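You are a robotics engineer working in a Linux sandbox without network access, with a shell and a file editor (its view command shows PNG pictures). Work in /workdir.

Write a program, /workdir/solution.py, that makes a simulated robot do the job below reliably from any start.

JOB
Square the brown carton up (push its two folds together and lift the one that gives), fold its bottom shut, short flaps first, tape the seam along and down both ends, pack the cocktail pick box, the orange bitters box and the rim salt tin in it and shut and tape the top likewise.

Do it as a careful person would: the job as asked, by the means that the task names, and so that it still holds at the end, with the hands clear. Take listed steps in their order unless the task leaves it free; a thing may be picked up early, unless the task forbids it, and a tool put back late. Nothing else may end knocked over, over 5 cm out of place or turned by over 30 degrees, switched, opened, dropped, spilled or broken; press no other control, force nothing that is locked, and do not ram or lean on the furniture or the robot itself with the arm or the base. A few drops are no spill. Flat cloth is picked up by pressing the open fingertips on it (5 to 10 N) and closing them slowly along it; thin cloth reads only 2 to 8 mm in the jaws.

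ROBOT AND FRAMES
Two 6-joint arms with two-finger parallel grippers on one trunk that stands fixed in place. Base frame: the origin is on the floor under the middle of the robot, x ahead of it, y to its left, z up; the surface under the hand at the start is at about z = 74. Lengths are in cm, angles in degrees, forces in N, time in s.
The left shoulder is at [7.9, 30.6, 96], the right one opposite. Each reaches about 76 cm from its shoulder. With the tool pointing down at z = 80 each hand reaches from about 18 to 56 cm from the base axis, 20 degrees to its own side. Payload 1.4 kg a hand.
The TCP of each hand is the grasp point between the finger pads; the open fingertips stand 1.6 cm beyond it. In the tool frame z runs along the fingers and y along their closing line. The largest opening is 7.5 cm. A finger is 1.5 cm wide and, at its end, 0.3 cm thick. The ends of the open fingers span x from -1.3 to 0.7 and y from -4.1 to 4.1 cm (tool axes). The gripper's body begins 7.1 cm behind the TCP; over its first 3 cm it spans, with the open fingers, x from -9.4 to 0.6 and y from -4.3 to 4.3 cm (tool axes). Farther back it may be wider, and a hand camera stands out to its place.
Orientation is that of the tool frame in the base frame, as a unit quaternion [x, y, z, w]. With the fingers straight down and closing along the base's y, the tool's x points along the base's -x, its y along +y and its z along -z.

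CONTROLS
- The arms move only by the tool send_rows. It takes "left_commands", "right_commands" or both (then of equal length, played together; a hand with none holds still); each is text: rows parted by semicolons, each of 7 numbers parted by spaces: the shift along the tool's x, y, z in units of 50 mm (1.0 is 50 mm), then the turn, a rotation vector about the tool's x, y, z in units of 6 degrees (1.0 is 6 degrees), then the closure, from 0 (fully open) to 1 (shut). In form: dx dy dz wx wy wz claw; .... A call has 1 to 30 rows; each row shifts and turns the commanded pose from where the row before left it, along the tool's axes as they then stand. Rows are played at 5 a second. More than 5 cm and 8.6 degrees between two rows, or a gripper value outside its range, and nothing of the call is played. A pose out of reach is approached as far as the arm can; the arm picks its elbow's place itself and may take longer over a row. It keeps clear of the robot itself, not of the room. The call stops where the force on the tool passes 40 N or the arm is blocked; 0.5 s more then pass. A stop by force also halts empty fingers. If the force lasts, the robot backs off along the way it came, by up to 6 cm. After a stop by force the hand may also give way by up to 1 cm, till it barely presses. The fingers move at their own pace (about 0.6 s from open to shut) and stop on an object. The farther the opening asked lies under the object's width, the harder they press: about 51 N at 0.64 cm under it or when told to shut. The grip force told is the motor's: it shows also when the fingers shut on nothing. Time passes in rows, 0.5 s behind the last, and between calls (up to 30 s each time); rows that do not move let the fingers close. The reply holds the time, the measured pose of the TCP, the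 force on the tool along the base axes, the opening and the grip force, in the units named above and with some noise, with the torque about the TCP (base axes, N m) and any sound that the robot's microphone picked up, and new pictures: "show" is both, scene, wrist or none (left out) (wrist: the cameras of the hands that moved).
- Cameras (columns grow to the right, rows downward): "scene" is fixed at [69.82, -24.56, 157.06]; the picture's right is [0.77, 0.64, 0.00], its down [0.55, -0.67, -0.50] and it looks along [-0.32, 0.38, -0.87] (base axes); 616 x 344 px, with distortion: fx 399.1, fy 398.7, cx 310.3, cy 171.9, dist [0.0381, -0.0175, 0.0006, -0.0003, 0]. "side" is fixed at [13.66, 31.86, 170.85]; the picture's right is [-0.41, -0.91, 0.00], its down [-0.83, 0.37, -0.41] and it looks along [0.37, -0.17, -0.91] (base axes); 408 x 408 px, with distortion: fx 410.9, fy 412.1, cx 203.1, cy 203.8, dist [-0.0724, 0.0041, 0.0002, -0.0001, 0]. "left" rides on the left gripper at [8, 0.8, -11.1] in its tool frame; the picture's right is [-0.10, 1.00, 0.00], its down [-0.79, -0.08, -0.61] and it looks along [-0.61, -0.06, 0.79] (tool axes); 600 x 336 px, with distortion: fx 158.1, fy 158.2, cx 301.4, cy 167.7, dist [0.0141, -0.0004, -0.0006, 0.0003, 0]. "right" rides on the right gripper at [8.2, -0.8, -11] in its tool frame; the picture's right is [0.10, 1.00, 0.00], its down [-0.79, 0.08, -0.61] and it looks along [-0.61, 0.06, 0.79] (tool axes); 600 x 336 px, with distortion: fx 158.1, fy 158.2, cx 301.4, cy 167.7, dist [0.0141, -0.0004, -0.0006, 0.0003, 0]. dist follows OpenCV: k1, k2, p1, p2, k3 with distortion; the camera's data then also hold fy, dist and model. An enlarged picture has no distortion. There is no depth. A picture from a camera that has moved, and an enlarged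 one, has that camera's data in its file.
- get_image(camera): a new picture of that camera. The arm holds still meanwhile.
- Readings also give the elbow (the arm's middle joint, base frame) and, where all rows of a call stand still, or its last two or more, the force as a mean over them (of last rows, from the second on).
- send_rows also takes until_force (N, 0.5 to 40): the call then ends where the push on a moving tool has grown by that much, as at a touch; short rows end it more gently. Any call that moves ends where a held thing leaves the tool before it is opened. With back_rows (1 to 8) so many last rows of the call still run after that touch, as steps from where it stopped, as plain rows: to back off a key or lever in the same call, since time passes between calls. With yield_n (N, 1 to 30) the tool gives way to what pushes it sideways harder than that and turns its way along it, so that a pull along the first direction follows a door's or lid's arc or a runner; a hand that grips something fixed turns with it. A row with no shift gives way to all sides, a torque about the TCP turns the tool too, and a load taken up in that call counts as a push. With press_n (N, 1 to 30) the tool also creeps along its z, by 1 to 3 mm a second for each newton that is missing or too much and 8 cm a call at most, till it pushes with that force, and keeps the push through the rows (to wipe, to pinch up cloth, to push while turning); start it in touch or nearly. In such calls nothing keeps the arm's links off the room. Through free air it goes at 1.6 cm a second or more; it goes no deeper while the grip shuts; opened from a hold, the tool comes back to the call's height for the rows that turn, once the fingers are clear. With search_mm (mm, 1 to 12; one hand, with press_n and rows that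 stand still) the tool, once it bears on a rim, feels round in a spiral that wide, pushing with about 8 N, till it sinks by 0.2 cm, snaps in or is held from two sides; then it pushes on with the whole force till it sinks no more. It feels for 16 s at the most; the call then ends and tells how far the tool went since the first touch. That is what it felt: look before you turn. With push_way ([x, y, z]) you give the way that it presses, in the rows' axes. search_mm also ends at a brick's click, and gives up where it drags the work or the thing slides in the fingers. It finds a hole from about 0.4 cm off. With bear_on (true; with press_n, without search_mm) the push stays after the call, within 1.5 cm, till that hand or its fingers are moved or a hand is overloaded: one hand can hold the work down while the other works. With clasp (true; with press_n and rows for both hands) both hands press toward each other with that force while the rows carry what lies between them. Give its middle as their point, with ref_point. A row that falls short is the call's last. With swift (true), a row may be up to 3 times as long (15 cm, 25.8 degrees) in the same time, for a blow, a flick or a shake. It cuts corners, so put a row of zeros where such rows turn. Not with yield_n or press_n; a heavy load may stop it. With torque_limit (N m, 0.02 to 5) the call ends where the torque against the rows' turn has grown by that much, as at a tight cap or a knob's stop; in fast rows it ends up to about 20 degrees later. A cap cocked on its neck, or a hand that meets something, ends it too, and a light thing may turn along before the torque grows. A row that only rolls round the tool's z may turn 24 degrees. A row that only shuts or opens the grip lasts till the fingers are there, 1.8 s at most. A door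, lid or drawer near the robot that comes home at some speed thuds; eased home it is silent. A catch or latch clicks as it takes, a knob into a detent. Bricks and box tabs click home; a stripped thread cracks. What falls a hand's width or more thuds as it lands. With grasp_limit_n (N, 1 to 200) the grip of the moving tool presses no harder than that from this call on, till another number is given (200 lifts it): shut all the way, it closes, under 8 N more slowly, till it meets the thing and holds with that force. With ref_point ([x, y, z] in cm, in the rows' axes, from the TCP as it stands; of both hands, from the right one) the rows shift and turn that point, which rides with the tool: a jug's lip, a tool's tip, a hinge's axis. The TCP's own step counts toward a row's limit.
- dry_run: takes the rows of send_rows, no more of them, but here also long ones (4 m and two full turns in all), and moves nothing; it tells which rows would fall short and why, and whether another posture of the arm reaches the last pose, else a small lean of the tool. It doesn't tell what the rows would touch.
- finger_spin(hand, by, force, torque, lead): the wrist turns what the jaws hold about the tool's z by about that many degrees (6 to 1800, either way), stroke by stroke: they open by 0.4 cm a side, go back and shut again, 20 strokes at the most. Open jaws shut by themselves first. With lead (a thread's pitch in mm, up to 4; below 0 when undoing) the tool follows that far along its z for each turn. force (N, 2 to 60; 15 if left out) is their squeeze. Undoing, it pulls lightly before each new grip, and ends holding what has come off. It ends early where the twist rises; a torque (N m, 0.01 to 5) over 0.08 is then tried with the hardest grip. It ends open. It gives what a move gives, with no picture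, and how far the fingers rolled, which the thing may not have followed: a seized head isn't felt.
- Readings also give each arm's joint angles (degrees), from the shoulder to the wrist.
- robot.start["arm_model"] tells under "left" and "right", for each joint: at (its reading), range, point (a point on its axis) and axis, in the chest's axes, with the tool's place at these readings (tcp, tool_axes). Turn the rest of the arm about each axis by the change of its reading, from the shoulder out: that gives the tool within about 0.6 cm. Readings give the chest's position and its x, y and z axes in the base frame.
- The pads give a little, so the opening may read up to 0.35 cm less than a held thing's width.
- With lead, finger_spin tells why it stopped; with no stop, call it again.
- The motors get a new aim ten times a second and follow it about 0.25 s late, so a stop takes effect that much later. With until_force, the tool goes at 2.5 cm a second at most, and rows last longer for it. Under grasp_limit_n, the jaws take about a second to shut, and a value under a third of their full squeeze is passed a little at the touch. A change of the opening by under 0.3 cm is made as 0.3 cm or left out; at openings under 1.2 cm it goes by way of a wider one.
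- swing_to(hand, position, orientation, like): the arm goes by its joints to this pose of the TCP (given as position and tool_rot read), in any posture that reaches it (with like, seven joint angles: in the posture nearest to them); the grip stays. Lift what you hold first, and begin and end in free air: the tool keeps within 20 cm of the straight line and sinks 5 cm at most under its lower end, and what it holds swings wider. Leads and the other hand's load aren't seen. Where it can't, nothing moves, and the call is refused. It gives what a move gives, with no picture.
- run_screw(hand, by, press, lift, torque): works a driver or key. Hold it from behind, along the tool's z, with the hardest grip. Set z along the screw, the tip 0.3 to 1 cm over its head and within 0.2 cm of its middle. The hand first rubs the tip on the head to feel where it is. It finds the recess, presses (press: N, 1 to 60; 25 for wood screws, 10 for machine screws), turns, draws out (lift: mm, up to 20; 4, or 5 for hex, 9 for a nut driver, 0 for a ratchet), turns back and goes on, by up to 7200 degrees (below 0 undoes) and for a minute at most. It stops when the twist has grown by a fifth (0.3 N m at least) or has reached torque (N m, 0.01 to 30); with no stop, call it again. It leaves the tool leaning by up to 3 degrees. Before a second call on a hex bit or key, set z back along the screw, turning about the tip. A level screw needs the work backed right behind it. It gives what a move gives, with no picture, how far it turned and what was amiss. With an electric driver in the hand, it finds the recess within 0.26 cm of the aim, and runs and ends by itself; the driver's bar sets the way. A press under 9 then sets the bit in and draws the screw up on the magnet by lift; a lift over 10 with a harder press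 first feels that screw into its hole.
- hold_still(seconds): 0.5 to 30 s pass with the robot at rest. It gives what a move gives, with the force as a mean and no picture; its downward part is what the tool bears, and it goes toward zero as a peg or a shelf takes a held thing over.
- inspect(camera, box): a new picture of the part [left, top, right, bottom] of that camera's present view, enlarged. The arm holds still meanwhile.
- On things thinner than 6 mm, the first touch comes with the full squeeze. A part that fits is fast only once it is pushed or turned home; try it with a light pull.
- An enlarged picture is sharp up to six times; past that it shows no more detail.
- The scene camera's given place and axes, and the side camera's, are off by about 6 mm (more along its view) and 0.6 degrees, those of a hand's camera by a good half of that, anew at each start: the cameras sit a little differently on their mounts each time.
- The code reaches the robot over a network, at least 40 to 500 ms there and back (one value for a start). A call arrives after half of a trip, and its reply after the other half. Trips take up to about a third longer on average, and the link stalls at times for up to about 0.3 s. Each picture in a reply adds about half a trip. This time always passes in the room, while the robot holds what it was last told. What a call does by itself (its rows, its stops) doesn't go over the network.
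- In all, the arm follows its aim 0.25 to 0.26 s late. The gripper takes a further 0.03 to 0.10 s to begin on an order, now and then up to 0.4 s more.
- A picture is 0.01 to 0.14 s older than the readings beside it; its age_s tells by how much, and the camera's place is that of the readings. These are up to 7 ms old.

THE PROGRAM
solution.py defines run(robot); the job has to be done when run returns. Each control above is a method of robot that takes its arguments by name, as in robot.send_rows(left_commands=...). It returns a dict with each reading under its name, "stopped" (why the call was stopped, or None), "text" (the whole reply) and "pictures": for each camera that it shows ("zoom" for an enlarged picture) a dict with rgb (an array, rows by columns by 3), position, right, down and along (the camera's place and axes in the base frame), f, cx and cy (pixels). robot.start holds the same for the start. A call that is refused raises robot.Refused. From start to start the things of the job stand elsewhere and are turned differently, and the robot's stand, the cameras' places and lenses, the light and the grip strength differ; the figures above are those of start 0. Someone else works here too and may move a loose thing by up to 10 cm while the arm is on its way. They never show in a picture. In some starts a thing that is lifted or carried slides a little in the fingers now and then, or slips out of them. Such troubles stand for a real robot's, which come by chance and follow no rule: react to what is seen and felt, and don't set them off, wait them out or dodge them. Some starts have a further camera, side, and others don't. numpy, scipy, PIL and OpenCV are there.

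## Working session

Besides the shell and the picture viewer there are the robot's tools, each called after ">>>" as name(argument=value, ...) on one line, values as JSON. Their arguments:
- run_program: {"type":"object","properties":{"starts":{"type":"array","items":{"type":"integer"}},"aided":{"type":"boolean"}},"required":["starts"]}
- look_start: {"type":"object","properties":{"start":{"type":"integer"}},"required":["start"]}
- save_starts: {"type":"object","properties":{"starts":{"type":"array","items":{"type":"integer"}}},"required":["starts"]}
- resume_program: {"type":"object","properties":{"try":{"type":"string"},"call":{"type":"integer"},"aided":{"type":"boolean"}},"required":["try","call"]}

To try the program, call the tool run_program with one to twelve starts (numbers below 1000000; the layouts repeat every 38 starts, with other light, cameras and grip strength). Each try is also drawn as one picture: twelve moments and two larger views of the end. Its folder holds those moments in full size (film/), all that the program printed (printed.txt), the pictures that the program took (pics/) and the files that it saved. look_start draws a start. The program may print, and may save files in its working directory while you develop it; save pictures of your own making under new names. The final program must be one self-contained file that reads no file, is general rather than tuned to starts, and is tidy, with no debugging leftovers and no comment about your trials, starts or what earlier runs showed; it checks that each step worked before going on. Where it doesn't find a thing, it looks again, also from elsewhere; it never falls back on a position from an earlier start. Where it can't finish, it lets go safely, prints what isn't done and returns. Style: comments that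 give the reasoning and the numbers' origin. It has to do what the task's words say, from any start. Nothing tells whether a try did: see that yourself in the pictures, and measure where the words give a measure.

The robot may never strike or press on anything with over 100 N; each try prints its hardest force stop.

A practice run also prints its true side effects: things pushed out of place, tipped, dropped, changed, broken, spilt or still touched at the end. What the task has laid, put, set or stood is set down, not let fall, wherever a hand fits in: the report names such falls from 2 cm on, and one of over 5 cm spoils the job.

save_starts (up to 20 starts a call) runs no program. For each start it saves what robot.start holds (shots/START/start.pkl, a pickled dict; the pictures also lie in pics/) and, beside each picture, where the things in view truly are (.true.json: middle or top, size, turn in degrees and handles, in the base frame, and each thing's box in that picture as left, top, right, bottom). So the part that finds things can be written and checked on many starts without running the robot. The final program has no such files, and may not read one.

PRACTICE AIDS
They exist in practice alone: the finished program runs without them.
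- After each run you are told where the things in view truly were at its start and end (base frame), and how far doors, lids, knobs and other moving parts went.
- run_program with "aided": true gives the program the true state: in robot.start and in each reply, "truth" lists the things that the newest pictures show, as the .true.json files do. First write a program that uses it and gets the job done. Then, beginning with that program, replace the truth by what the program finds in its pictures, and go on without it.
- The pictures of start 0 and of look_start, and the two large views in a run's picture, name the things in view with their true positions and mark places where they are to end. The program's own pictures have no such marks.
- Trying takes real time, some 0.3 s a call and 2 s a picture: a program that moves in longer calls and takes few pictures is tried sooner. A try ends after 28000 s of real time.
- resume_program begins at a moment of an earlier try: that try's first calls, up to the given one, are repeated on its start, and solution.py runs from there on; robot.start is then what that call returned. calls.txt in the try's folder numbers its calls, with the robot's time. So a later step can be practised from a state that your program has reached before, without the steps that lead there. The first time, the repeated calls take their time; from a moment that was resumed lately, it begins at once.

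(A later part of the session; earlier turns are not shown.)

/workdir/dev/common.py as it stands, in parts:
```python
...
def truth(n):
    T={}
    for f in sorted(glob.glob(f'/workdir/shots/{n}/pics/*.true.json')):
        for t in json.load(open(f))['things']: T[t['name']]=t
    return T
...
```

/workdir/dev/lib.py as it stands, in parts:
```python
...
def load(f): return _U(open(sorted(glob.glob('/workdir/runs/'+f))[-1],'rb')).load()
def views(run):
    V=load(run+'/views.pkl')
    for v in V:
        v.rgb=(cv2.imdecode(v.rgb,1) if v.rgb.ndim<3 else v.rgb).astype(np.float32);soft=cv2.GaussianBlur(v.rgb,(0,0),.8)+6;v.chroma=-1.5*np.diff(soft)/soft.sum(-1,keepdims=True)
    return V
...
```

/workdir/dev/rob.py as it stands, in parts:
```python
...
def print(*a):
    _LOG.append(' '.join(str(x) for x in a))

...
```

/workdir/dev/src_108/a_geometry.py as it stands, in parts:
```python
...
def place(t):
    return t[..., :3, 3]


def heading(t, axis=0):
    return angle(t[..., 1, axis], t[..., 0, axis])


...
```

```bash
cd /workdir/src; cat i_carton.py
```

```text
# ---------------------------------------------------------------- keeping track of the carton

def set_carton(bench, frame=None, **folds):
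    """Note where the carton is and how it is folded (the arguments of carton_model)."""
    bench.folds.update(folds)
    bench.models[CARTON] = carton_model(**bench.folds)
    if frame is not None:
        bench.poses[CARTON] = frame


def turn_frame(bench, turn):
    """Count the carton's walls from its other side, if the turn is 180 degrees."""
    set_carton(bench, bench.poses[CARTON] @ rz(turn), upper=np.roll(bench.folds["upper"], turn // 90))


def pictures(bench):
    return [bench.rig.view(camera) for camera in (*bench.rig.seats, *HANDS)]


def look(bench, flaps=(), skew=1., alternatives=()):
    """Find the carton anew, with the angles of these upper flaps; skew is the doubt about its squareness.

    The alternatives are other ways in which it may stand or be folded. A flap seen against the
    carton has no outline, so an alternative has to match clearly better than what is expected.
    """
    views, others, results = pictures(bench), bench.solids(CARTON), []
    spread = [2, 2, 8, skew] + [10 if i in flaps else .01 for i in range(4)]

    def try_out(frame, opening, upper, lower, doubt=.05):
        x, share, count = fit(lambda x: moved(slid(frame, x), carton_model(opening + x[3], upper + x[4:], lower)),
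                              spread, views, others)
        results.append((share * (count > 40) - doubt, slid(frame, x), dict(opening=opening + x[3], upper=upper + x[4:], lower=lower)))

    states = [{"frame": bench.poses[CARTON], **bench.folds, **change} for change in (dict(doubt=0), *alternatives)]
    for state in states:
        try_out(**state)
    sheared = [] if braced(bench) or upright(bench) else [states[0] | way | dict(doubt=.05) for way in shears(bench)]
    toppled = [states[0] | dict(frame=resting(bench, bench.poses[CARTON] @ turned(turn)), doubt=.12) for turn in quarter_turns(bench)]
    for group in (states, sheared, toppled):
        if max(map(first, results)) > .62:
            break
        for state in group:
            level = pose(r=state["frame"][:3, :3])
            model = moved(level, carton_model(state["opening"], state["upper"], state["lower"]))
            for guess in guesses(model, views, place(state["frame"]), 22, range(-88, 89, 8), others):
                try_out(**state | dict(frame=guess @ level))
    if flaps:  # every fold gets its turn in the place that was found
        found = max(results, key=first)[1]
        for state in states:
            try_out(**state | dict(frame=found))
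    share, frame, folds = max(results, key=first)
    note('look', vec(*map(first, results)) * 10, (place(frame) - place(bench.poses[CARTON]))[:2], folds['opening'], folds['upper'][list(flaps)], cerr(frame, folds['opening']))
    if share < .35:
        raise Trouble("the carton does not look as it should")
    set_carton(bench, frame, **folds)
    return views


def lowest(frames, points):
    return at(frames, points)[..., 2].min(-1)


def resting(bench, frame):
    return shift(0, 0, TABLE - lowest(frame, edge_points(bench.models[CARTON]))) @ frame


def quarter_turns(bench):
    """The rotation vectors, in the carton's frame, that lay it on each of its upright faces."""
    up, inward = bench.poses[CARTON][2, :3], [EZ, -EZ] + [wall_frame(i, bench.folds["opening"])[:3, 0] for i in range(4)]
    return [unit(np.cross(way, up)) * np.degrees(np.arccos(way @ up)) for way in inward if abs(way @ up) < .5]


def opened(bench, frame, opening):
    """The lying carton's frame once it has opened that far, with its lower wall where it is."""
    return frame @ pose(ahead_of_middle(bench.folds["opening"]) - ahead_of_middle(opening))


def shears(bench):
    return [dict(frame=opened(bench, bench.poses[CARTON], opening), opening=opening) for opening in (88, 75, 101, 60, 42, 24, 7)]


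def upright(bench):
    return bench.poses[CARTON][2, 2] > .5


def braced(bench):
    """Until flaps are folded in, a few newtons shear the carton."""
    return max(*bench.folds["upper"], *bench.folds["lower"]) > 60


def spots(bench, frame, turns):
    """Places where the carton, level as in this frame and turned by the turns, stands free; roomy and near ones first."""
    for room, turns in ((2, turns), (1, turns), (1, turns[1:] - np.diff(turns) / 2)):
        x, y, turn = choices(np.arange(20, 63, 1.5 * room), np.arange(-45, 46, 1.5 * room), turns)
        frames = shift(x, y, frame[2, 3]) @ rz(turn) @ pose(r=frame[:3, :3])
        frames = frames[np.argsort(norm(place(frames) - place(frame)) + np.abs(wrap(turn)) / 8)]
        for some in np.array_split(frames, len(frames) // 1000 + 1):
            some = some[steady(bench, some)]
            yield from some[carton_room(bench, some) > room]


def steady(bench, frames):
    return gaps(at(frames, edge_points(bench.models[CARTON][:4])[::4]), bench.off_table).min(-1) > 0


def carton_room(bench, frames, model=None):
    return gaps(at(frames, edge_points(model or bench.models[CARTON])[::5]), bench.solids(CARTON) + bench.walls + TRUNK).min(-1)


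def best_of(candidates, judges, good=.85):
    """The candidate whose worst merit is highest, and that merit. The longer the search, the less counts as good."""
    best, judges = (None, ENOUGH), list(judges)
    for tried, candidate in enumerate(candidates):
        worst = 1
        for judge in judges:
            worst = min(worst, judge(candidate))
            if worst <= best[1]:
                judges.insert(0, judges.pop(judges.index(judge)))  # it is likely to turn down the next one too
                break
        else:
            best = candidate, worst
        if best[1] >= max(good - tried / 4000, ENOUGH + .1):
            break
    return best


def best_plan(bench, hand, stroke, frames, things=(CARTON,)):
    """The merit of the hand's best plan, and that plan in a list."""
    plans = bench.plans(hand, stroke, frames, things)[:1]
    return plans[0].merit if plans else -1, plans


def both_plans(bench, strokes, frames, things=(CARTON,), most=60):
    """The merit of the best plans for the left and the right hand's stroke, and those plans."""
    right = bench.plans(RIGHT, strokes[1], frames, things, most)
    return best_pair(right and bench.plans(LEFT, strokes[0], frames, things, most), right)


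def begin(bench, planner, what, **doubts):
    """Bring the hands to the carton, and see that it has stayed put meanwhile. Returns their plans."""
    for _ in range(3):
        frame = bench.poses[CARTON]
        merit, plans = planner(frame)
        if not plans:
            raise Trouble(f"the hands cannot get at the carton to {what}")
        note(what, merit, [plan.hand for plan in plans])
        bench.ready(*plans)
        look(bench, **doubts)
        change = bench.poses[CARTON] @ inv(frame)
        if max(norm(place(change @ t) - place(t)) for _, t in moved(frame, bench.models[CARTON])) < 1.2:
            for plan in plans:
                plan.frames = change @ plan.frames
            return plans
        bench.back_out([plan.hand for plan in plans])
    raise Trouble("the carton does not stay put")


# ---------------------------------------------------------------- carrying the carton

CARRYING = np.array([0, 1] + 11 * [2] + [1, 0])  # step by step: clear of the carton, at it, holding it
LANDINGS = np.array([(1, 1, 4), (1, -1, -4), (-1, 1, -4), (-1, -1, 4)], float)  # how far it may land off its aim, and how turned


def tips_at(x, y, z, turn):
    """The tool, turned so, with the fingertips at that point."""
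    return shift(x, y, z) @ turn @ pose(-TIP)


@functools.cache
def gripping_turns():
    """The turns in which shut fingers hold on a wall whose normal is x, and how they are liked.

    The pads grip it head on, and the fingers' backs at a flat angle. In between, the smooth nails slide on it.
    Always a single corner touches, about which the carton can swing.
    """
    around, slant, toward = np.hstack([choices(range(0, 360, 30), [13], [toward for toward in range(0, 360, 30) if toward % 90]),
                                       choices(range(0, 360, 12), (48, 55, 62), (65, 115, 245, 295))])
    return rx(around) @ ry(slant - 90) @ rz(toward) @ DOWN, (slant < 45) / 15 - np.abs(slant - 55) / 1000


def pinch(bench, wall, point, scenes, swinging):
    """Press a wall, level with the point. From about 15 N on, the tips dig into the card and the wrists give way sideways."""
    (turns, liking), frame = gripping_turns(), wall_frame(wall, bench.folds["opening"])
    if swinging and braced(bench):  # the shut end weighs too little to swing it against the pads or the fingers' ridges
        turns, liking = turns[smooth := (turns[:, 0, 0] > 0) & (turns[:, 0, 2] < .8)], liking[smooth]
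    across = unit(place(frame))
    touch = place(frame) + point - across * (point @ frame[:3, 0]) / (across @ frame[:3, 0])
    force = (7 if braced(bench) else 4.5) + 1.2 * len(bench.packed)
    tools = [pose(touch, frame[:3, :3]) @ tips_at(-gap, 0, 0, turns) for gap in (2.5, .35, .35)]
    return Stroke(table_of(tools)[:, CARRYING], scenes, forces=np.outer(CARRYING == 2, -force * across), liking=liking)


def carrier(bench, turn=np.zeros(3)):
    """The planner for carrying the carton between both hands from one frame to another.

    It is pinched toward the side that is to be on top, so that its own weight swings it by the
    turn. Friction stops the swing short; so the carton lands as if it rolled over an edge.
    """
    model, points = bench.models[CARTON], edge_points(bench.models[CARTON])
    before, after, beyond_ = (bench.poses[CARTON] @ turned(np.outer((0, 1, 1.07 if braced(bench) else 1.03), turn)))[:, 2, :3]
    point = beyond_ * (4.8, 7.5, 3.3)
    swings = pose(point) @ turned(-np.outer(np.interp(range(len(CARRYING)), (3, 9), (1, 0)), turn)) @ pose(-point)
    walls = [wall for wall in range(4) if np.abs([before, after] @ wall_frame(wall, bench.folds["opening"])[:3, 0]).max() < .5]
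    pinches = {wall: pinch(bench, wall, point, [moved(swing, model) for swing in swings], turn.any()) for wall in walls}

    def plan(start, goal):
        held, back = start @ inv(swings[0]), start[:3, :3] @ after * (1, 1, 0)
        way = np.concatenate([[held], between(held, pose(3.5 * back) @ goal, 7)])
        for height in (1.5, 7):
            lifted = shift(0, 0, np.maximum.accumulate(TABLE + height - lowest(way @ swings[3:-4], points))) @ way
            if carton_room(bench, lifted @ swings[3:-4]).min() > min(1, carton_room(bench, start) - .1):
                landing = pose(2.5 * back + 1.5 * EZ) @ goal
                frames = np.concatenate([3 * [held], lifted, [landing], 3 * [shift(0, 0, -.15) @ goal]])
                return max([both_plans(bench, (pinches[wall], pinches[(wall + 2) % 4]), frames) for wall in walls],
                           key=liked, default=(-1, ()))
        return -1, ()
    return plan


def ease(bench, plans):
    """Pushing along their fingers, the hands are so stiff that a few millimetres too many double the pinch."""
    wanted = norm(plans[0].forces()[2])
    felt = -np.mean([bench.rig.force(plan.hand) @ unit(plan.forces()[2]) for plan in plans]) - 3  # less the joints' friction
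    for plan in plans:
        plan.extra_force = plan.forces() * min(1 - felt / wanted, 0)


def carry(bench, planner):
    plans = begin(bench, planner, "carry it")
    with bench.attempt(plans):
        bench.play(plans, STEPS[:3], speed=3)
        ease(bench, plans)
        note(ctruth())
        bench.play(plans, STEPS[3:-3], speed=7)
        note(ctruth())
        bench.play(plans, STEPS[-3:-2], speed=4)
        bench.play(plans, STEPS[-2:], speed=4)
    left_behind = [dict(frame=bench.poses[CARTON])] if braced(bench) or upright(bench) else shears(bench)
    set_carton(bench, resting(bench, plans[0].frames[-1]))
    look(bench, skew=5, alternatives=left_behind)
    if not same_way_up(bench.poses[CARTON], plans[0].frames[-1]):
        bench.snagged(plans)


def same_way_up(a, b):
    return norm(a[2, :3] - b[2, :3]) < .1


def next_stop(bench, carrying, goal):
    """Where the wrists cannot turn the carton as far as the goal in one go, it is set down on the way."""
    frame = bench.poses[CARTON]
    legs = [lambda stop: carrying(frame, stop)[0], lambda stop: carrying(stop, goal)[0]]
    if legs[0](goal) > .3:
        return goal
    stops = list(itertools.islice(spots(bench, between(frame, goal, 2)[0], np.arange(-40, 41, 5)), 1500))
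    stop, _ = best_of(stops, legs, .6)
    return best_of(stops, legs[:1], FAIR)[0] if stop is None else stop


def best_spot(bench, judges, turns, good, room=1.):
    """The place for the carton that the judges like best, and its merit. A tight one is sought ever more finely."""
    goal, merit = best_of(spots(bench, bench.poses[CARTON], turns), judges, good)
    for step in (1, .7, .4):
        if goal is not None and merit < good:
            near = np.array([slid(goal, step * vec(*x)) for x in itertools.product((0, -1, 1), (0, -1, 1), (0, -4, 4))])
            goal, merit = best_of(near[steady(bench, near) & (carton_room(bench, near) > room)], judges, good)
    return goal, merit


def forgiving(planner, goal):
    """The planner's merit at the goal, made less if it does not last where a carton that is aimed there may land."""
    if (merit := planner(goal)[0]) < .3:
        return merit
    return min(merit, .3 + .7 * np.mean([merit] + [max(planner(slid(goal, miss))[0], 0) for miss in LANDINGS]))


def supposing(bench, poses):
    """The bench as it would be with some things in other poses."""
    trial = copy.copy(bench)
    trial.poses = bench.poses | poses
    return trial


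def working_place(bench, planning):
    """Where the carton had best be for the step whose planner is planning(bench): where it is, if that will do."""
    frame, planner, carrying = bench.poses[CARTON], planning(bench), carrier(bench)
    if (merit := planner(frame)[0]) > FAIR:
        return frame
    judges = [functools.partial(forgiving, planner), lambda goal: carrying(goal, goal)[0] + .2]
    goal, better = best_spot(bench, judges, np.arange(-90, 91, 10), .7)
    note('position', merit, better, goal is not None and (place(goal)[:2], round(heading(goal, 1)), round(heading(frame, 1))))
    return frame if goal is None or better < merit + .1 else goal


def position(bench, planning):
    """Carry the carton to its working place. Returns the step's planner."""
    goal = None
    for _ in range(7):
        frame, carrying = bench.poses[CARTON], carrier(bench)
        if goal is None or not same_way_up(goal, frame):  # it may have fallen over on the way
            goal = working_place(bench, planning)
        if goal is frame or (stop := next_stop(bench, carrying, goal)) is None:
            break
        carry(bench, lambda start: carrying(start, stop))
        goal = None if stop is goal else goal
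    return planning(bench)


def tipping(bench):
    """The planner for a quarter turn that raises the end which is to be shut; about the carton's length, if that does it."""
    frame = bench.poses[CARTON]
    turns = [turn for turn in quarter_turns(bench) if (frame @ turned(turn) - frame)[2, 2] > .5]
    carriers = [(turned(turn), carrier(bench, turn)) for turn in [turn for turn in turns if abs(turn[1]) > 45] or turns]

    def plan(start):
        goals = [(carrying, resting(bench, start @ turn)) for turn, carrying in carriers]
        return max([carrying(start, goal) for carrying, goal in goals if steady(bench, goal) and carton_room(bench, goal) > 1],
                   key=liked, default=(-1, ()))
    return plan


def stand_up(bench):
    for _ in range(6):
        if upright(bench):
            return
        if not braced(bench) and same_way_up(bench.poses[CARTON], LYING) and bench.folds["opening"] < 68:
            square_up(bench)  # each pinch that slips shears it back a little
        carry(bench, position(bench, tipping))
    raise Trouble("the carton does not stand up")
```

```bash
cd /workdir/dev; ls ../tries 2>/dev/null | tail -3; ls -d ../*/108_start470 ../108_start470 2>/dev/null; cat V; cat lib.py | head -50
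```

```text
../runs/108_start470
#!/usr/bin/env python3
"""V run from to [half]: crops round the carton of the views taken in those calls"""
import sys;sys.path.insert(0,'/workdir/dev')
from lib import *
V=load(sys.argv[1]+'/views.pkl');R=[tuple(map(int,a.split('-'))) for a in sys.argv[2].split(',')];V=[v for v in V if any(r[0]<=v.call<=r[-1] for r in R)];ims=[];P=place(load(sys.argv[1]+'/'+min(glob.glob('/workdir/runs/'+sys.argv[1]+'/cp_*'),key=lambda f:(int(f[:-4].split('_')[-1])-R[0][0])%9999-1e4*('s0' in f)*-1).split('/')[-1]).poses[CARTON])
for v in V:
    v.rgb=cv2.imdecode(v.rgb,1).astype(np.float32);W=[t['centre'] for k,t in v.truth.items() if 'wall' in k or k=='brown carton']
    if W: P=np.mean(W,0)
    if os.environ.get('P'): P=np.array(eval(os.environ['P']))
    fixed=v.camera in('scene','side')
    if not fixed and len(sys.argv)<5: continue
    im=crop(v,P,float(sys.argv[3]),400) if fixed else cv2.resize(np.uint8(v.rgb[:,132:468]),(400,400));cv2.putText(im,'%d %s'%(v.call,v.camera),(3,15),0,.5,(255,255,0),1);ims.append(im)
save('p.png',grid(ims,min(len(ims),4)))
import glob as _g,os,sys,time
os.environ['OMP_NUM_THREADS']='1';os.environ['OPENBLAS_NUM_THREADS']='1'
from common import truth,start,save,grid,loadpic,ortho,pickle,json,glob
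for _f in sorted(_g.glob('/workdir/src/*.py')): exec(compile(open(_f).read(),_f,'exec'))
np.set_printoptions(precision=2,suppress=True,linewidth=200)
class Fake:
    def __init__(s,n): s.start=start(n)
FLAT=moved(LYING,carton_model(2))
def trueposes(T):
    P={};T=dict(T)
    if 'red tape gun' in T: T['tape gun']=T['red tape gun']
    if 'brown carton back wall' in T:
        c=T['brown carton back wall'];a=c['axis'];yaw=T['brown carton']['yaw']+90 if 'brown carton' in T else angle(-a[1],-a[0])
        P[CARTON]=shift(*c['centre'][:2],74)@rz(yaw)@shift(0,7.5,0)
    for k in MODELS:
        if k in T: P[k]=pose(T[k]['centre'])@rz(T[k]['yaw']+90*(k=='tape gun board'))
    return P
def show(v,model,others=(),sc=1.5,reach=.4):
    im=cv2.resize(v.rgb.clip(0,255).astype(np.uint8),None,fx=sc,fy=sc,interpolation=cv2.INTER_CUBIC)
    o=Outline(v,model,others);a=o.pixels.copy();o.match(reach)
    for p,q,f,s in zip(a,o.pixels,o.found,o.scale):
        ok=f and norm(p-q)/s<.2
        cv2.circle(im,tuple(np.int32((p+.5)*sc).tolist()),1,(0,255,0) if ok else (255,0,255),-1)
    return im
class _U(pickle.Unpickler):
    def persistent_load(s,k): return globals().get(k)
def load(f): return _U(open(sorted(glob.glob('/workdir/runs/'+f))[-1],'rb')).load()
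def views(run):
    V=load(run+'/views.pkl')
    for v in V:
        v.rgb=(cv2.imdecode(v.rgb,1) if v.rgb.ndim<3 else v.rgb).astype(np.float32);soft=cv2.GaussianBlur(v.rgb,(0,0),.8)+6;v.chroma=-1.5*np.diff(soft)/soft.sum(-1,keepdims=True)
    return V
def note(*a): print(*a)
def sv(n):
    D,poses,faults,seats,T,E=pickle.load(open(f'/tmp/sv{n}.pkl','rb'));V=[]
    for d in D: v=View.__new__(View);v.__dict__.update(d);v.stance={h:s[::2] for h,s in v.stance.items()};V.append(v)
    b=Bench(Rig(Fake(n%38)));b.rig.recalibrate({h:np.delete(f,12) for h,f in faults.items()},seats);b.poses=poses;b.models[CARTON]=FLAT
    return b,V,T,E
def crop(v,P,half,size=300,model=None):
    u=v.project(P);r=half*v.focus[0]/dot(P-place(v.eye),v.eye[:3,2]);k=size/2/r
    M=np.array([[k,0,size/2-k*u[0]],[0,k,size/2-k*u[1]]]);im=cv2.warpAffine(v.rgb.clip(0,255).astype(np.uint8),M,(size,size),flags=cv2.INTER_CUBIC)
    for sh,t in model or []:
        if not hasattr(sh,'points'): sh=Shape(sh.half,CARD,sh.round)
        for p in v.project(at(t,sh.points)): cv2.circle(im,tuple(np.int32(np.round(M@[*p,1])).tolist()),1,(0,255,255),-1)
    return im
ALL=sorted(int(f[14:-4]) for f in glob.glob("/workdir/dev/b[0-9]*.pkl"))
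def bench(n):
    P,W,O,F=pickle.load(open(f'/workdir/dev/b{n}.pkl','rb'));b=Bench(Rig(Fake(n)));b.rig.recalibrate(F,b.rig.seats)
    P[CARTON]=P[CARTON]@shift(0,-7.5,0);b.poses=P;b.models[CARTON]=FLAT;b.walls=[(Shape(h),t) for h,t in W];b.off_table=[(Shape(h),t) for h,t in O];b.rig.aim={h:PARKED for h in HANDS}
    return b
```

```bash
cd /workdir/src; cat g_bench.py z_job.py
```

```text
# ---------------------------------------------------------------- the workbench

# Drawn back over their shoulders, the arms hide little of the table.
PARKED = vec(-8, -25, 112, 62, 0, 0)
# The room that a ball likes to have: little at a fingertip, whose place is known best.
ROOM = np.concatenate([np.full((PART_OF < 4).sum(), 2.), np.clip(.3 + .1 * norm(HAND[:, :3] - TIP), 0, 1.5)])
GUARDED = RADII + .7 * (PART_OF < 5)  # the robot stops its links well short of the other arm's
STEPS = np.s_
ENOUGH = .2  # the least share of the room and the leeway it likes with which a move is made
FAIR = .45  # with this share, no better place for the work is looked for


def aligned_to(x, z):
    """The turn that takes a tool's x and z to these directions."""
    return pose(r=np.column_stack([x, np.cross(z, x), z]))


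DOWN = aligned_to(-EX, -EZ)


def any_way(tilts):
    """Turns of the tool, with its axis so far from straight down."""
    toward, tilt, roll = choices(range(0, 360, 30), tilts, range(0, 360, 30))
    return rz(toward) @ ry(tilt) @ rz(roll) @ DOWN


def table_of(steps):
    """A list over steps of poses over options, as one table [option, step]."""
    return np.stack(np.broadcast_arrays(*steps), -3).reshape(-1, len(steps), 4, 4)


class Stroke:
    """The ways in which a hand might do its part of a step, in the frame of the thing it works on.

    tools[option, step] are the hand's poses, and for each step there is the thing's model, the
    jaws' opening and the force that the point touch exerts. So many balls of each finger as
    touching says may meet the thing and the table. liking ranks options that all have room.
    grasps numbers the options by how the hand holds the thing, and lines by the line in which it
    pushes, which two hands must share. With slack, the hand may come that much nearer.
    """

    def __init__(self, tools, scenes, widths=0., forces=(0, 0, 0), touch=TIP, touching=2, liking=0., cargo=NOTHING,
                 grasps=0, lines=0, slack=0.):
        options, steps = tools.shape[:2]
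        self.widths, self.forces = np.zeros(steps) + widths, np.zeros((steps, 3)) + forces
        self.scenes, self.touch, self.cargo, self.slack = scenes, touch, cargo, slack
        self.shy = np.ones(len(RADII) + len(cargo), bool)
        self.shy[len(RADII):] = False
        for finger in (6, 7):
            self.shy[np.flatnonzero(PART_OF == finger)[:touching]] = False
        mine = np.flatnonzero(PART_OF >= 4)
        merit = np.ones(options)
        for step in np.random.default_rng(0).permutation(steps):
            left = merit > ENOUGH
            room = gaps(at(tools[left, step], hand_balls(self.widths[step])), scenes[step]) - HAND[:, 3] + slack
            through = room.min(1) < -.8  # more than the balls stand out from the real finger
            merit[left] = np.minimum(merit[left], (room / ROOM[mine])[:, self.shy[mine]].min(1)) * ~through
        keep = merit > ENOUGH
        self.tools, self.merit, self.liking = tools[keep], merit[keep], (np.zeros(options) + liking)[keep]
        self.grasps, self.lines = (np.zeros(options, int) + grasps)[keep], (np.zeros(options) + lines)[keep]


class Plan:
    """One option of a stroke, for one arm, with the thing in the given frame (or frames, step by step)."""

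    def __init__(self, hand, stroke, option, frames, merit, liking, balls):
        self.hand, self.stroke, self.tools, self.merit = hand, stroke, stroke.tools[option], merit
        self.frames, self.grasp, self.line = np.broadcast_to(frames, self.tools.shape), stroke.grasps[option], stroke.lines[option]
        self.liking, self.balls, self.radii = liking, balls, np.append(GUARDED, stroke.cargo[:, 3])
        self.extra_force = np.zeros(3)

    def forces(self):
        return (self.frames[:, :3, :3] @ self.stroke.forces[..., None])[..., 0] + self.extra_force


def liked(result):
    merit, plans = result
    return merit + sum(plan.liking for plan in plans)


def best_pair(plans, others):
    """The best two plans, for different hands, that can be played together, and their merit."""
    if len(plans) > len(others):
        merit, pair = best_pair(others, plans)
        return merit, pair[::-1]
    best = -1, -1, ()
    if plans:
        balls = np.array([other.balls for other in others], np.float32)
        merits, likings, lines = np.array([(other.merit, other.liking, other.line) for other in others]).T
        for plan in plans:
            merit, liking = np.minimum(plan.merit, merits) * (lines == plan.line), plan.liking + likings
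            needed = np.maximum(ENOUGH, best[0] + .02 - liking)
            for step, mine in enumerate(plan.balls):
                if (hopeful := merit > needed).any():
                    apart = gap_between(mine, plan.radii, balls[hopeful, step], others[0].radii)
                    merit[hopeful] = np.minimum(merit[hopeful], (apart - 1) / 2.5)
            score = np.where(merit > needed, merit + liking, -1)
            if score.max() > best[0]:
                best = score.max(), merit[score.argmax()], (plan, others[score.argmax()])
    return best[1:]


class Bench:
    """What stands where, and how the hands move among it."""

    def __init__(self, rig):
        self.rig, self.random = rig, np.random.default_rng(0)
        self.poses, self.models, self.walls, self.off_table = {}, dict(MODELS), [], []
        self.cargo, self.held, self.packed = {hand: NOTHING for hand in HANDS}, {}, {}
        self.folds, self.side, self.homes = dict(opening=2, upper=OPEN, lower=OPEN), 1, {}
        self.snags = []  # how a hand was turned to its work when that failed; such turns are liked less

    def solids(self, *left_out):
        return [part for name, t in self.poses.items() if name not in left_out for part in moved(t, self.models[name])]

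    def body(self, hand):
        return Body(self.rig.arms[hand], self.rig.opening(hand), self.cargo[hand])

    def plans(self, hand, stroke, frames, things=(CARTON,), most=120):
        """The stroke's options that the arm can follow, best first. The things are those it works with."""
        arm = self.rig.arms[hand]
        frames = np.broadcast_to(frames, stroke.tools.shape[1:])
        some = np.unique(np.linspace(0, len(frames) - 1, 6).round().astype(int))
        options = np.arange(len(stroke.tools))
        liking = stroke.liking - sum(.15 * (norm(stroke.tools[:, 0, :3, :3] - snag).max(1) < .3) for snag in self.snags)
        for step in some[[0, -1]]:
            options = options[arm.leeway(arm.joints(frames[step] @ stroke.tools[options, step])) > 8 * ENOUGH]
        q = arm.joints(frames @ stroke.tools[options])
        merit = np.minimum(stroke.merit[options], arm.leeway(q).min(1) / 8)
        merit[(np.abs(np.diff(q, axis=1)) > 40).any((1, 2))] = 0
        picks = np.argsort(-merit - liking[options] - .3 * (options * .618 % 1))  # mixed, so as not to be all alike
        picks = picks[merit[picks] > ENOUGH][:most]
        if not len(picks):
            return []
        q, options = q[picks], options[picks]
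        body = Body(arm, stroke.widths[some], stroke.cargo)
        balls = body.balls(q[:, some])
        room = gaps(balls, self.solids(*things) + self.walls + CEILING)
        room[..., stroke.shy] = np.minimum(room, balls[..., 2] - TABLE)[..., stroke.shy]
        for i in {0, len(some) // 2, len(some) - 1}:
            thing, links = moved(frames[some[i]], stroke.scenes[some[i]]), body.part < 4
            slack = 3 * stroke.slack  # the links' balls are coarser than the hand's
            room[:, i, links] = np.minimum(room[:, i, links], gaps(balls[:, i, links], thing) + slack)
        room = (room - body.radii) / np.append(ROOM, np.ones(len(stroke.cargo)))
        merit = np.minimum.reduce([merit[picks], room[..., body.part > 0].min((1, 2)), own_gap(body, balls).min(1) / 2.5])
        if stroke.forces.any():  # the robot judges the postures that it is told, not those that it takes
            led = q + arm.torques(q, [(6, stroke.touch, (frames[:, :3, :3] @ stroke.forces[..., None])[..., 0])]) * (SOFTNESS + arm.flex)
            told = Body(Arm(hand), stroke.widths[some], stroke.cargo).balls(led[:, some] - arm.misreading(q[:, some]))
            bare, hardest = Body(Arm(hand)), norm(stroke.forces).argmax()
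            merit = np.minimum.reduce([merit, (arm.leeway(led).min(1) + 3) / 8,
                                       own_gap(bare, bare.balls(led[:, hardest] - arm.misreading(q[:, hardest]))) / 2])
            told[..., len(RADII):, :] = told[..., :1, :]  # of what the hand holds, it knows nothing
            balls = np.hstack([balls, told])
        return [Plan(hand, stroke, options[i], frames, merit[i], liking[options[i]], balls[i])
                for i in np.argsort(-merit - liking[options]) if merit[i] > ENOUGH]

    def room(self, hand):
        """The function that tells how far the arm keeps, in a posture, from the room, from itself and from the other arm."""
        body, other = self.body(hand), self.body(OTHER[hand])
        there, solids = other.balls(self.rig.aim[OTHER[hand]]), self.solids() + self.walls + TABLE_TOP + CEILING

        def room(q):
            balls = body.balls(q)
            return np.stack([(gaps(balls, solids) - body.radii)[..., body.part > 0].min(-1), own_gap(body, balls) + 1,
                             gap_between(balls, body.radii, there, other.radii)], -1)
        return room

    def go(self, hand, goal, speed=22.):
        if np.abs(goal - self.rig.aim[hand]).max() < .05:
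            return
        for wanted in (3, 2, 1.5):
            if path := route(self.rig.aim[hand], goal, self.room(hand), wanted, self.random):
                break
        else:
            raise Trouble(f"the {hand} arm finds no free way")
        self.rig.move({hand: np.repeat(path[1:], 2, 0)}, speed)  # a row's pause at each bend
        self.rig.mend_command(hand)

    def grip(self, widths, **options):
        widths = {hand: width for hand, width in widths.items() if abs(width - self.rig.width[hand]) > .01}
        if widths:
            self.rig.move({hand: [self.rig.aim[hand]] for hand in widths}, widths=widths, rest=4, **options)

    def postures(self, plan):
        return self.rig.arms[plan.hand].joints(plan.frames @ plan.tools)

    def lag(self, plan, step):
        """The way from the hand's working point to where the plan has it at that step."""
        return at(plan.frames[step] @ plan.tools[step], plan.stroke.touch) - at(self.rig.tool(plan.hand), plan.stroke.touch)

    def stand_by(self, hand, plan=None):
        """Draw the arm back, out of the plan's way, with its camera toward the carton as far as may be."""
        toward = angle(*(place(self.poses[CARTON]) - MOUNT[hand])[1::-1])
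        lean, turn = choices((0, 25, 45), np.arange(0, 130, 10) * (1 if hand == LEFT else -1))
        q = PARKED + np.outer(toward - PARKED[0] + turn, (1, 0, 0, 0, 0, 0)) + np.outer(lean, (0, 1, -.5, 0, 0, 0))
        q = q[self.rig.arms[hand].leeway(q) > 5]
        body, room = self.body(hand), self.room(hand)(q).min(1)
        if plan:
            room = np.minimum(room, gap_between(body.balls(q)[:, None], body.radii, plan.balls, plan.radii).min(1) / 2)
        self.go(hand, q[np.minimum(room, 3.5).argmax()])

    def draw_back(self):
        for hand in 2 * HANDS:  # either may be in the other's way
            with contextlib.suppress(Trouble):
                self.stand_by(hand)

    def back_out(self, hands):
        """Withdraw the hands along their fingers; together, or one would shove what is between them."""
        paths = {}
        for hand in hands:
            arm, body = self.rig.arms[hand], self.body(hand)
            q = arm.joints(self.rig.tool(hand) @ shift(0, 0, -np.arange(9.)))
            free = np.cumprod((arm.leeway(q[1:]) > 0) & (own_gap(body, body.balls(q[1:])) > 0))
            paths[hand] = q[np.cumsum(free)]
        with contextlib.suppress(Blocked):
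            self.grip({hand: 5 for hand in hands if hand not in self.held and .2 < self.rig.width[hand] < 5})
            self.rig.move(paths, 5)

    def snagged(self, plans):
        self.snags += [plan.tools[0, :3, :3] for plan in plans]

    @contextlib.contextmanager
    def attempt(self, plans):
        """For moves whose outcome is looked at afterward: if one is cut short, the hands draw back."""
        try:
            yield
        except Blocked as reason:
            note('BLOCKED', reason, ctruth())
            self.snagged(plans)
            self.back_out([plan.hand for plan in plans])
            self.draw_back()

    def clear_way(self, plan):
        other = self.body(OTHER[plan.hand])
        if gap_between(plan.balls, plan.radii, other.balls(self.rig.aim[other.arm.hand]), other.radii).min() < 5:
            self.stand_by(other.arm.hand, plan)

    def ready(self, *plans):
        """Bring the hands to the beginnings of their plans, and an idle hand out of the way."""
        self.grip({plan.hand: plan.stroke.widths[0] for plan in plans if plan.stroke.widths[0] < self.rig.width[plan.hand]})
        self.clear_way(plans[0])
        for plan in plans:
            self.go(plan.hand, self.postures(plan)[0])
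        self.grip({plan.hand: plan.stroke.widths[0] for plan in plans})

    def play(self, plans, part=STEPS[1:], speed=5., **options):
        """Play that part of the plans' steps."""
        self.rig.move({plan.hand: self.postures(plan)[part] for plan in plans}, speed,
                      {plan.hand: [(plan.stroke.touch, plan.forces()[part])] for plan in plans},
                      {plan.hand: plan.stroke.widths[part] for plan in plans}, **options)

    def follow(self, plans, part):
        """Play the steps one by one against an unknown resistance. The wrists give 1 cm to about 2.5 N.

        Returns how far a hand was off its way at the most.
        """
        plans, most = [copy.copy(plan) for plan in plans], 0
        for step in np.arange(len(plans[0].tools))[part]:
            self.play(plans, [step], rest=0)
            note('follow', step, *[vec(norm(self.lag(plan, step)), norm(plan.extra_force)) for plan in plans], ctruth())
            for plan in plans:
                lag = self.lag(plan, step)
                plan.extra_force, most = plan.extra_force + 2 * lag, max(most, norm(lag))
                if norm(plan.extra_force) > 14:
                    raise Blocked(f"the {plan.hand} hand is held back")
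        return most


# ---------------------------------------------------------------- the job

JOB = [("find the things", survey),
       ("square the carton up", square_up),
       ("fold its bottom shut", fold_shut),
       ("tape the bottom", tape_seam),
       ("turn it over", turn_over),
       *[(f"pack the {name}", functools.partial(put_in, name=name)) for name in GOODS],
       ("fold its top shut", fold_shut),
       ("tape the top", tape_seam),
       ("put the tape gun back", put_gun_back)]


def persist(bench, step):
    """Do a step, taking stock after each mishap. Returns the last mishap if it cannot be done."""
    mishap = None
    for _ in range(6):
        try:
            if mishap and step is not survey:
                empty_hands(bench)
                bench.draw_back()
                look(bench)
            step(bench)
            return None
        except Exception as reason:  # also a state that no planner foresees has to end with the hands empty and clear
            note('MISHAP', repr(reason), where())
            mishap = reason
    return mishap


def run(robot):
    bench = Bench(Rig(robot))
    for done, (_, step) in enumerate(JOB):
        if mishap := persist(bench, step):
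                empty_hands(bench)
            print(f"Stopped: {mishap}. Not done: " + "; ".join(what for what, _ in JOB[done:]))
            break
    if CARTON in bench.poses:
        bench.draw_back()
```

```bash
cd /workdir/dev; ./V 108_start470 371-393 35; python3 - <<'E'
from lib import *
b=load('108_start470/cp_s4*')
for k,t in b.poses.items(): print(k,place(t),heading(t,1))
for s,t in b.walls: print('wall',s.half,place(t),heading(t,0))
E
```

```text
carton [47.    4.5  86.71] 150.5767550076472
leaflet [86.03 11.22 74.  ] 77.0
orange bitters box [44.24 39.23 76.9 ] 176.65016297384528
rim salt tin [62.73 38.23 76.8 ] 93.81173912023267
cocktail pick box [53.24 38.69 76.  ] 176.50030934985355
tape gun board [ 55.39 -23.74  74.45] -96.1558298374297
gift board [53.83 38.71 74.45] 176.748326528142
tape gun [ 55.4  -23.55  77.8 ] 24.526360203548375
wall [ 50. 200. 100.] [161.98  -2.83 100.  ] -1.0
wall [ 50. 200. 100.] [  2.08 118.98 100.  ] 89.0
wall [ 50.  17. 100.] [-48.11  69.85 100.  ] -1.0
wall [200.  50.   6.] [ -1.65 -94.25  80.  ] -1.0
```

View /workdir/view/p.png

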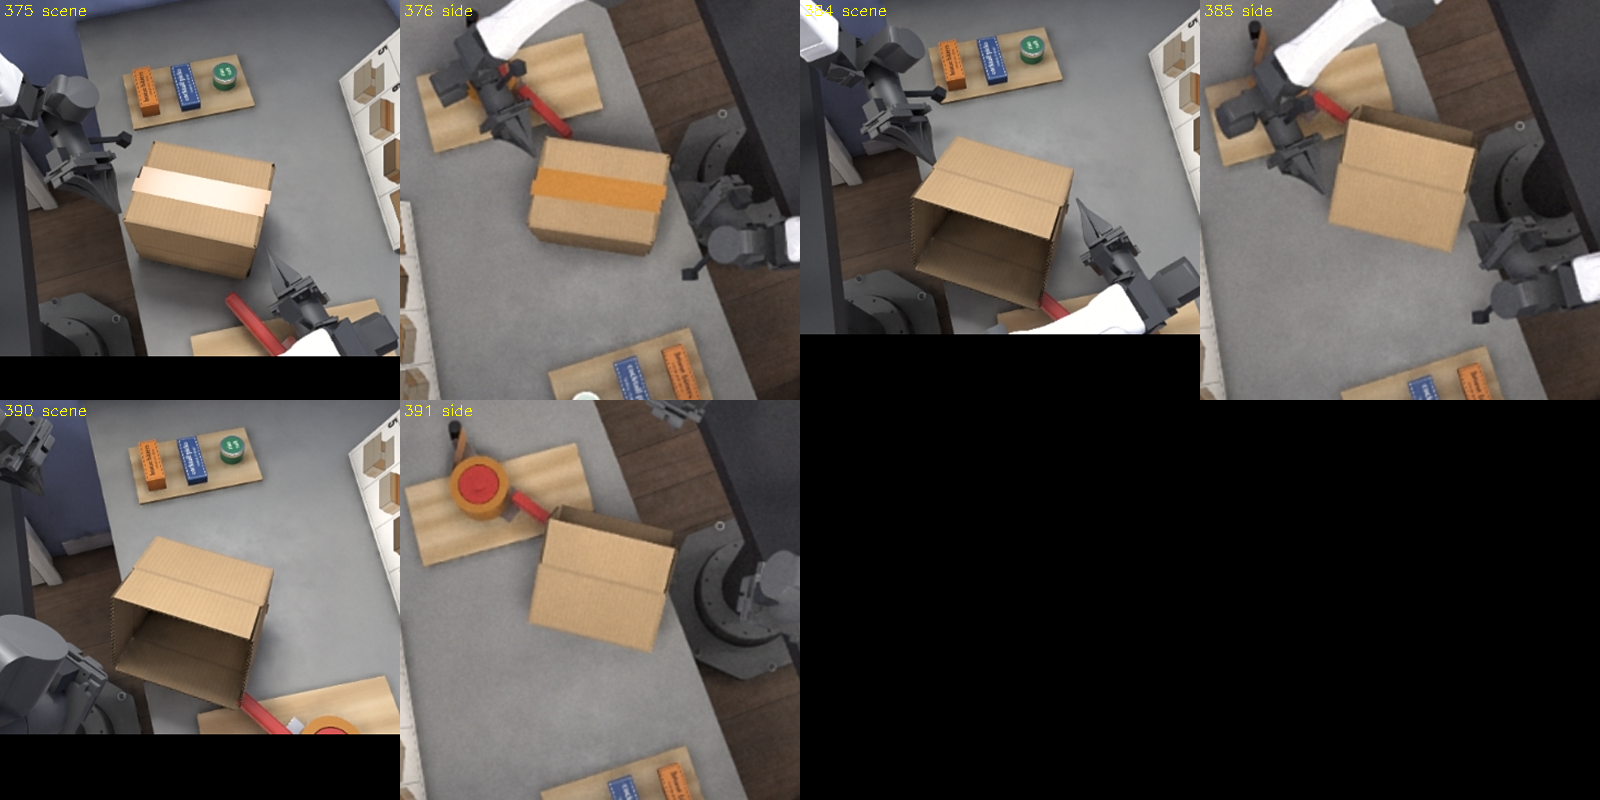

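```bash
cd /workdir/dev; python3 - <<'E'
from lib import *
V=load('108_start470/views.pkl')
last=None
for v in V:
    for k,t in v.truth.items():
        if k in('tape gun','red tape gun'):
            s=(np.round(t['centre'],0).tolist(),round(t['yaw']))
            if s!=last: print(v.call,v.camera,s)
            last=s
b=load('108_start470/cp_s4*')
for s,t in b.models['tape gun']: print(s.half,place(t))
E
./A 108_start470 335 372 200; sed -n 1,140p ../src/l_handle.py
```

```text
2 scene ([55.0, -22.0, 78.0], -5)
295 scene ([56.0, -22.0, 78.0], -65)
331 scene ([68.0, -6.0, 98.0], 153)
365 scene ([56.0, -22.0, 78.0], -65)
392 left ([55.0, -23.0, 78.0], -58)
[6.   1.05 1.4 ] [-9.3 -1.7  0. ]
[3.7  3.7  0.05] [3.3  0.75 2.45]
[5.5 5.5 2.6] [ 3.3   0.75 -0.25]
[1.2 1.2 2.7] [14.05 -5.2   0.  ]
[4.  1.9 2.7] [ 9.7 -2.1  0. ]
335 hub 7.40
339 edge 0 [3.7 -0.9 -0.6]
340 on top 0 [-0.6 0.3 0.4]
340 [True np.True_] [-0.6 0.3 0.4] |C 42.7 -1.0 86.6 y -30.0 t 90 W - b 92 93 90 90 t - - 0 1
350 edge 0 [-0.2 -0.1 -0.5]
351 True [-0.3 0.8 0.2] |C 43.0 -1.5 86.6 y -29.0 t 90 W - b 92 93 90 90 t - - 2 -1
352 heard rip snap
368 look [7.9 6.8] [0.1 -0.2] 86.95 0.9 |C 43.1 -1.3 86.6 y -29.0 t 90 W 87 b 92 93 90 90 t 0 - 1 0
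368 tape ratio 2.04 scene side left right
368 tape ratio 1.93 scene side left right
368 tape ratio 2.29 left
371 tape ratio 2.07 right
371 == s4 turn it over 896s cpu 75
371 carry it 0.97


# ---------------------------------------------------------------- taking up and setting down

GUN_WEIGHT, GUN_MIDDLE = 3.6, vec(2.5, -.5, 0)
LIFT = 5.
AWAY = shift(0, 0, -100)  # where a thing is in nobody's way
MISSES = [shift(1.5 * cos(way), 1.5 * sin(way), 0) for way in (0, 120, 240)]  # a thing lands a little off its aim


def nearer_hand(t):
    return min(HANDS, key=lambda hand: norm(MOUNT[hand] - place(t)))


def footprint(bench, name, poses):
    """The balls on which the thing lies in these poses, their radii, and how far they are from the boards."""
    balls = BALLS[name][BALLS[name][:, 3] > RESTS[name] - .1]
    points = at(poses, balls[:, :3])
    return points, balls[:, 3], gaps(points * (1, 1, 0) + TABLE * EZ, bench.solids(*set(bench.poses) - {GUN_BOARD, GIFT_BOARD}))


def laid(bench, name, t):
    """The pose t, brought down on a board or on the table; or half way, if it is across a board's edge."""
    on_board = footprint(bench, name, t)[2] < .1
    return shift(*place(t)[:2], TABLE + RESTS[name] + BOARD * np.mean([on_board.any(), on_board.mean() > .5])) @ rz(heading(t))


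def locate(bench, name, hand=None):
    """Find a loose thing anew; if it does not show from here, look for it with that hand's camera."""
    views, model, others = pictures(bench), bench.models[name], bench.solids(name)

    def try_out(guess):
        guess = laid(bench, name, guess)
        x, share, count = fit(lambda x: moved(slid(guess, x), model), (2, 2, 10), views, others)
        return share * (count > 10), laid(bench, name, slid(guess, x))

    for _ in range(3):
        t = bench.poses[name]
        results = [try_out(t)]
        if first(results[0]) < .5:
            results += [try_out(find(model, views, vec(*place(t)[:2], TABLE + base + RESTS[name]), 16, TURNS[name], others)[0])
                        for base in (BOARD, 0)]
        share, t = max(results, key=first)
        note('locate', name, share, len(results), terr(name, t))
        if share > .35:
            alike = np.round((heading(bench.poses[name]) - heading(t)) / PERIODS[name]) * PERIODS[name]
            bench.poses[name] = t @ rz(alike)
            return
        views += tour(bench, hand or nearer_hand(t), place(bench.poses[name]), 3)
    raise Trouble(f"the {name} is lost from sight")


def grasping(name, tools, liking=0., grasps=None):
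    """Come down on a thing with open jaws. Played backward, it is letting go."""
    above = shift(0, 0, LIFT) @ tools
    return Stroke(table_of([above, shift(0, 0, LIFT / 2) @ tools, tools]), 3 * [MODELS[name]], min(WIDTHS[name] + 2.6, WIDE),
                  touching=10, liking=liking, grasps=np.arange(len(tools)) if grasps is None else grasps)


@functools.cache
def grasp_tools(name):
    """The ways to hold a thing, as the tool's poses in its frame, and how they are liked.

    Leaning sideways, the hand reaches farther. Its hold is then good enough only to fetch the thing.
    """
    along, heights = {TAPE_GUN: ((-6.5, -8, -10), [-1.6]), PICKS: (np.arange(-3, 3.1, .75), [-.3]),
                      BITTERS: (range(-3, 4), (-.4, .7)), SALT: ([-.2], (-.4, .6))}[name]
    gun = name == TAPE_GUN
    square = choices(along, heights, (0, 180) if gun else [0], (-50, -40, -30, -20, -10, *range(0, 33, 4)), [0])
    leaning = (choices(along, heights, (0, 180), range(-30, 31, 10), (-20, 20)) if gun
               else choices([0], [0], [0], range(-45, 31, 15), (-30, -18, 18, 30)))
    x, z, yaw, pitch, lean = np.hstack([square, leaning]) if gun or name == BITTERS else square
    return (tips_at(x, HANDLE_Y * gun, z, rz(yaw) @ rx(lean) @ ry(pitch) @ DOWN),
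            -np.abs(pitch) / 300 - np.abs(x) / 40 - (z - z.min()) / 12 - np.abs(lean) / 100)


@functools.cache
def any_grasp(name):
    tools, liking = grasp_tools(name)
    grasps, alike = choices(range(len(tools)), range(0, 360, PERIODS[name]))
    grasps = grasps.astype(int)
    stroke = grasping(name, rz(alike) @ tools[grasps], liking[grasps], grasps)
    if name == TAPE_GUN:  # its hard grip tilts it if the jaws lean, so that is the last resort
        stroke.merit = np.minimum(stroke.merit, 1 - 2 * np.abs(stroke.tools[:, -1, 2, 1]))
    return stroke


def matching(takes, leaves):
    """The merit of the best plans for taking and for leaving a thing that hold it alike, and those plans."""
    best = {plan.grasp: plan for plan in leaves[::-1]}
    pairs = [(plan, best[plan.grasp]) for plan in takes if plan.grasp in best]
    return max([(min(a.merit, b.merit), (a, b)) for a, b in pairs], key=liked, default=(-1, ()))


def reach_for(bench, name, planner):
    """Bring a hand over the thing, and see that it has stayed put meanwhile. Returns the planner's plans."""
    for _ in range(4):
        t = bench.poses[name]
        merit, plans = planner(t)
        if not plans:
            raise Trouble(f"the hands cannot get at the {name}")
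        note('take', name, merit, plans[0].hand)
        bench.ready(plans[0])
        locate(bench, name, plans[0].hand)
        change = bench.poses[name] @ inv(t)
        if norm(at(change @ t, BALLS[name][:, :3]) - at(t, BALLS[name][:, :3])).max() < 1.2:
            plans[0].frames = change @ plans[0].frames
            bench.ready(plans[0])
            return plans
    raise Trouble(f"the {name} does not stay put")


def take(bench, name, plan):
    rig, hand, t = bench.rig, plan.hand, bench.poses[name]
    bench.play([plan])
    bench.grip({hand: 0}, grasp_limit_n=200 if name == TAPE_GUN else 15)  # the goods' boxes are thin
    held = inv(plan.frames[-1] @ plan.tools[-1]) @ t
    bench.held[hand] = name, held, plan
    if not holds(bench, hand):
        del bench.held[hand]
        bench.grip({hand: WIDE})
        bench.play([plan], STEPS[::-1])
        raise Trouble(f"the fingers have missed the {name}")
    bench.homes.setdefault(name, bench.poses.pop(name))
    bench.cargo[hand] = np.vstack([cargo_of(name, shift(0, 0, slide) @ held) for slide in (0, 3)])  # it may slide that far
    rig.borne[hand] = [(at(held, GUN_MIDDLE), GUN_WEIGHT * EZ) if name == TAPE_GUN else (place(held), EZ)]
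    rig.move({hand: bench.postures(plan)[::-1]}, 5)


def cargo_of(name, held):
    return np.column_stack([at(held, BALLS[name][:, :3]), BALLS[name][:, 3]])


def holds(bench, hand):
    """Tell whether the jaws are as wide as the thing. The pads give a little; jaws that lean on it stay wider."""
    name, held, _ = bench.held[hand]
    return -.6 < bench.rig.opening(hand) - WIDTHS[name] < .4 + 2.5 * abs(held[1, 2])


def let_go(bench, hand, width, t):
```

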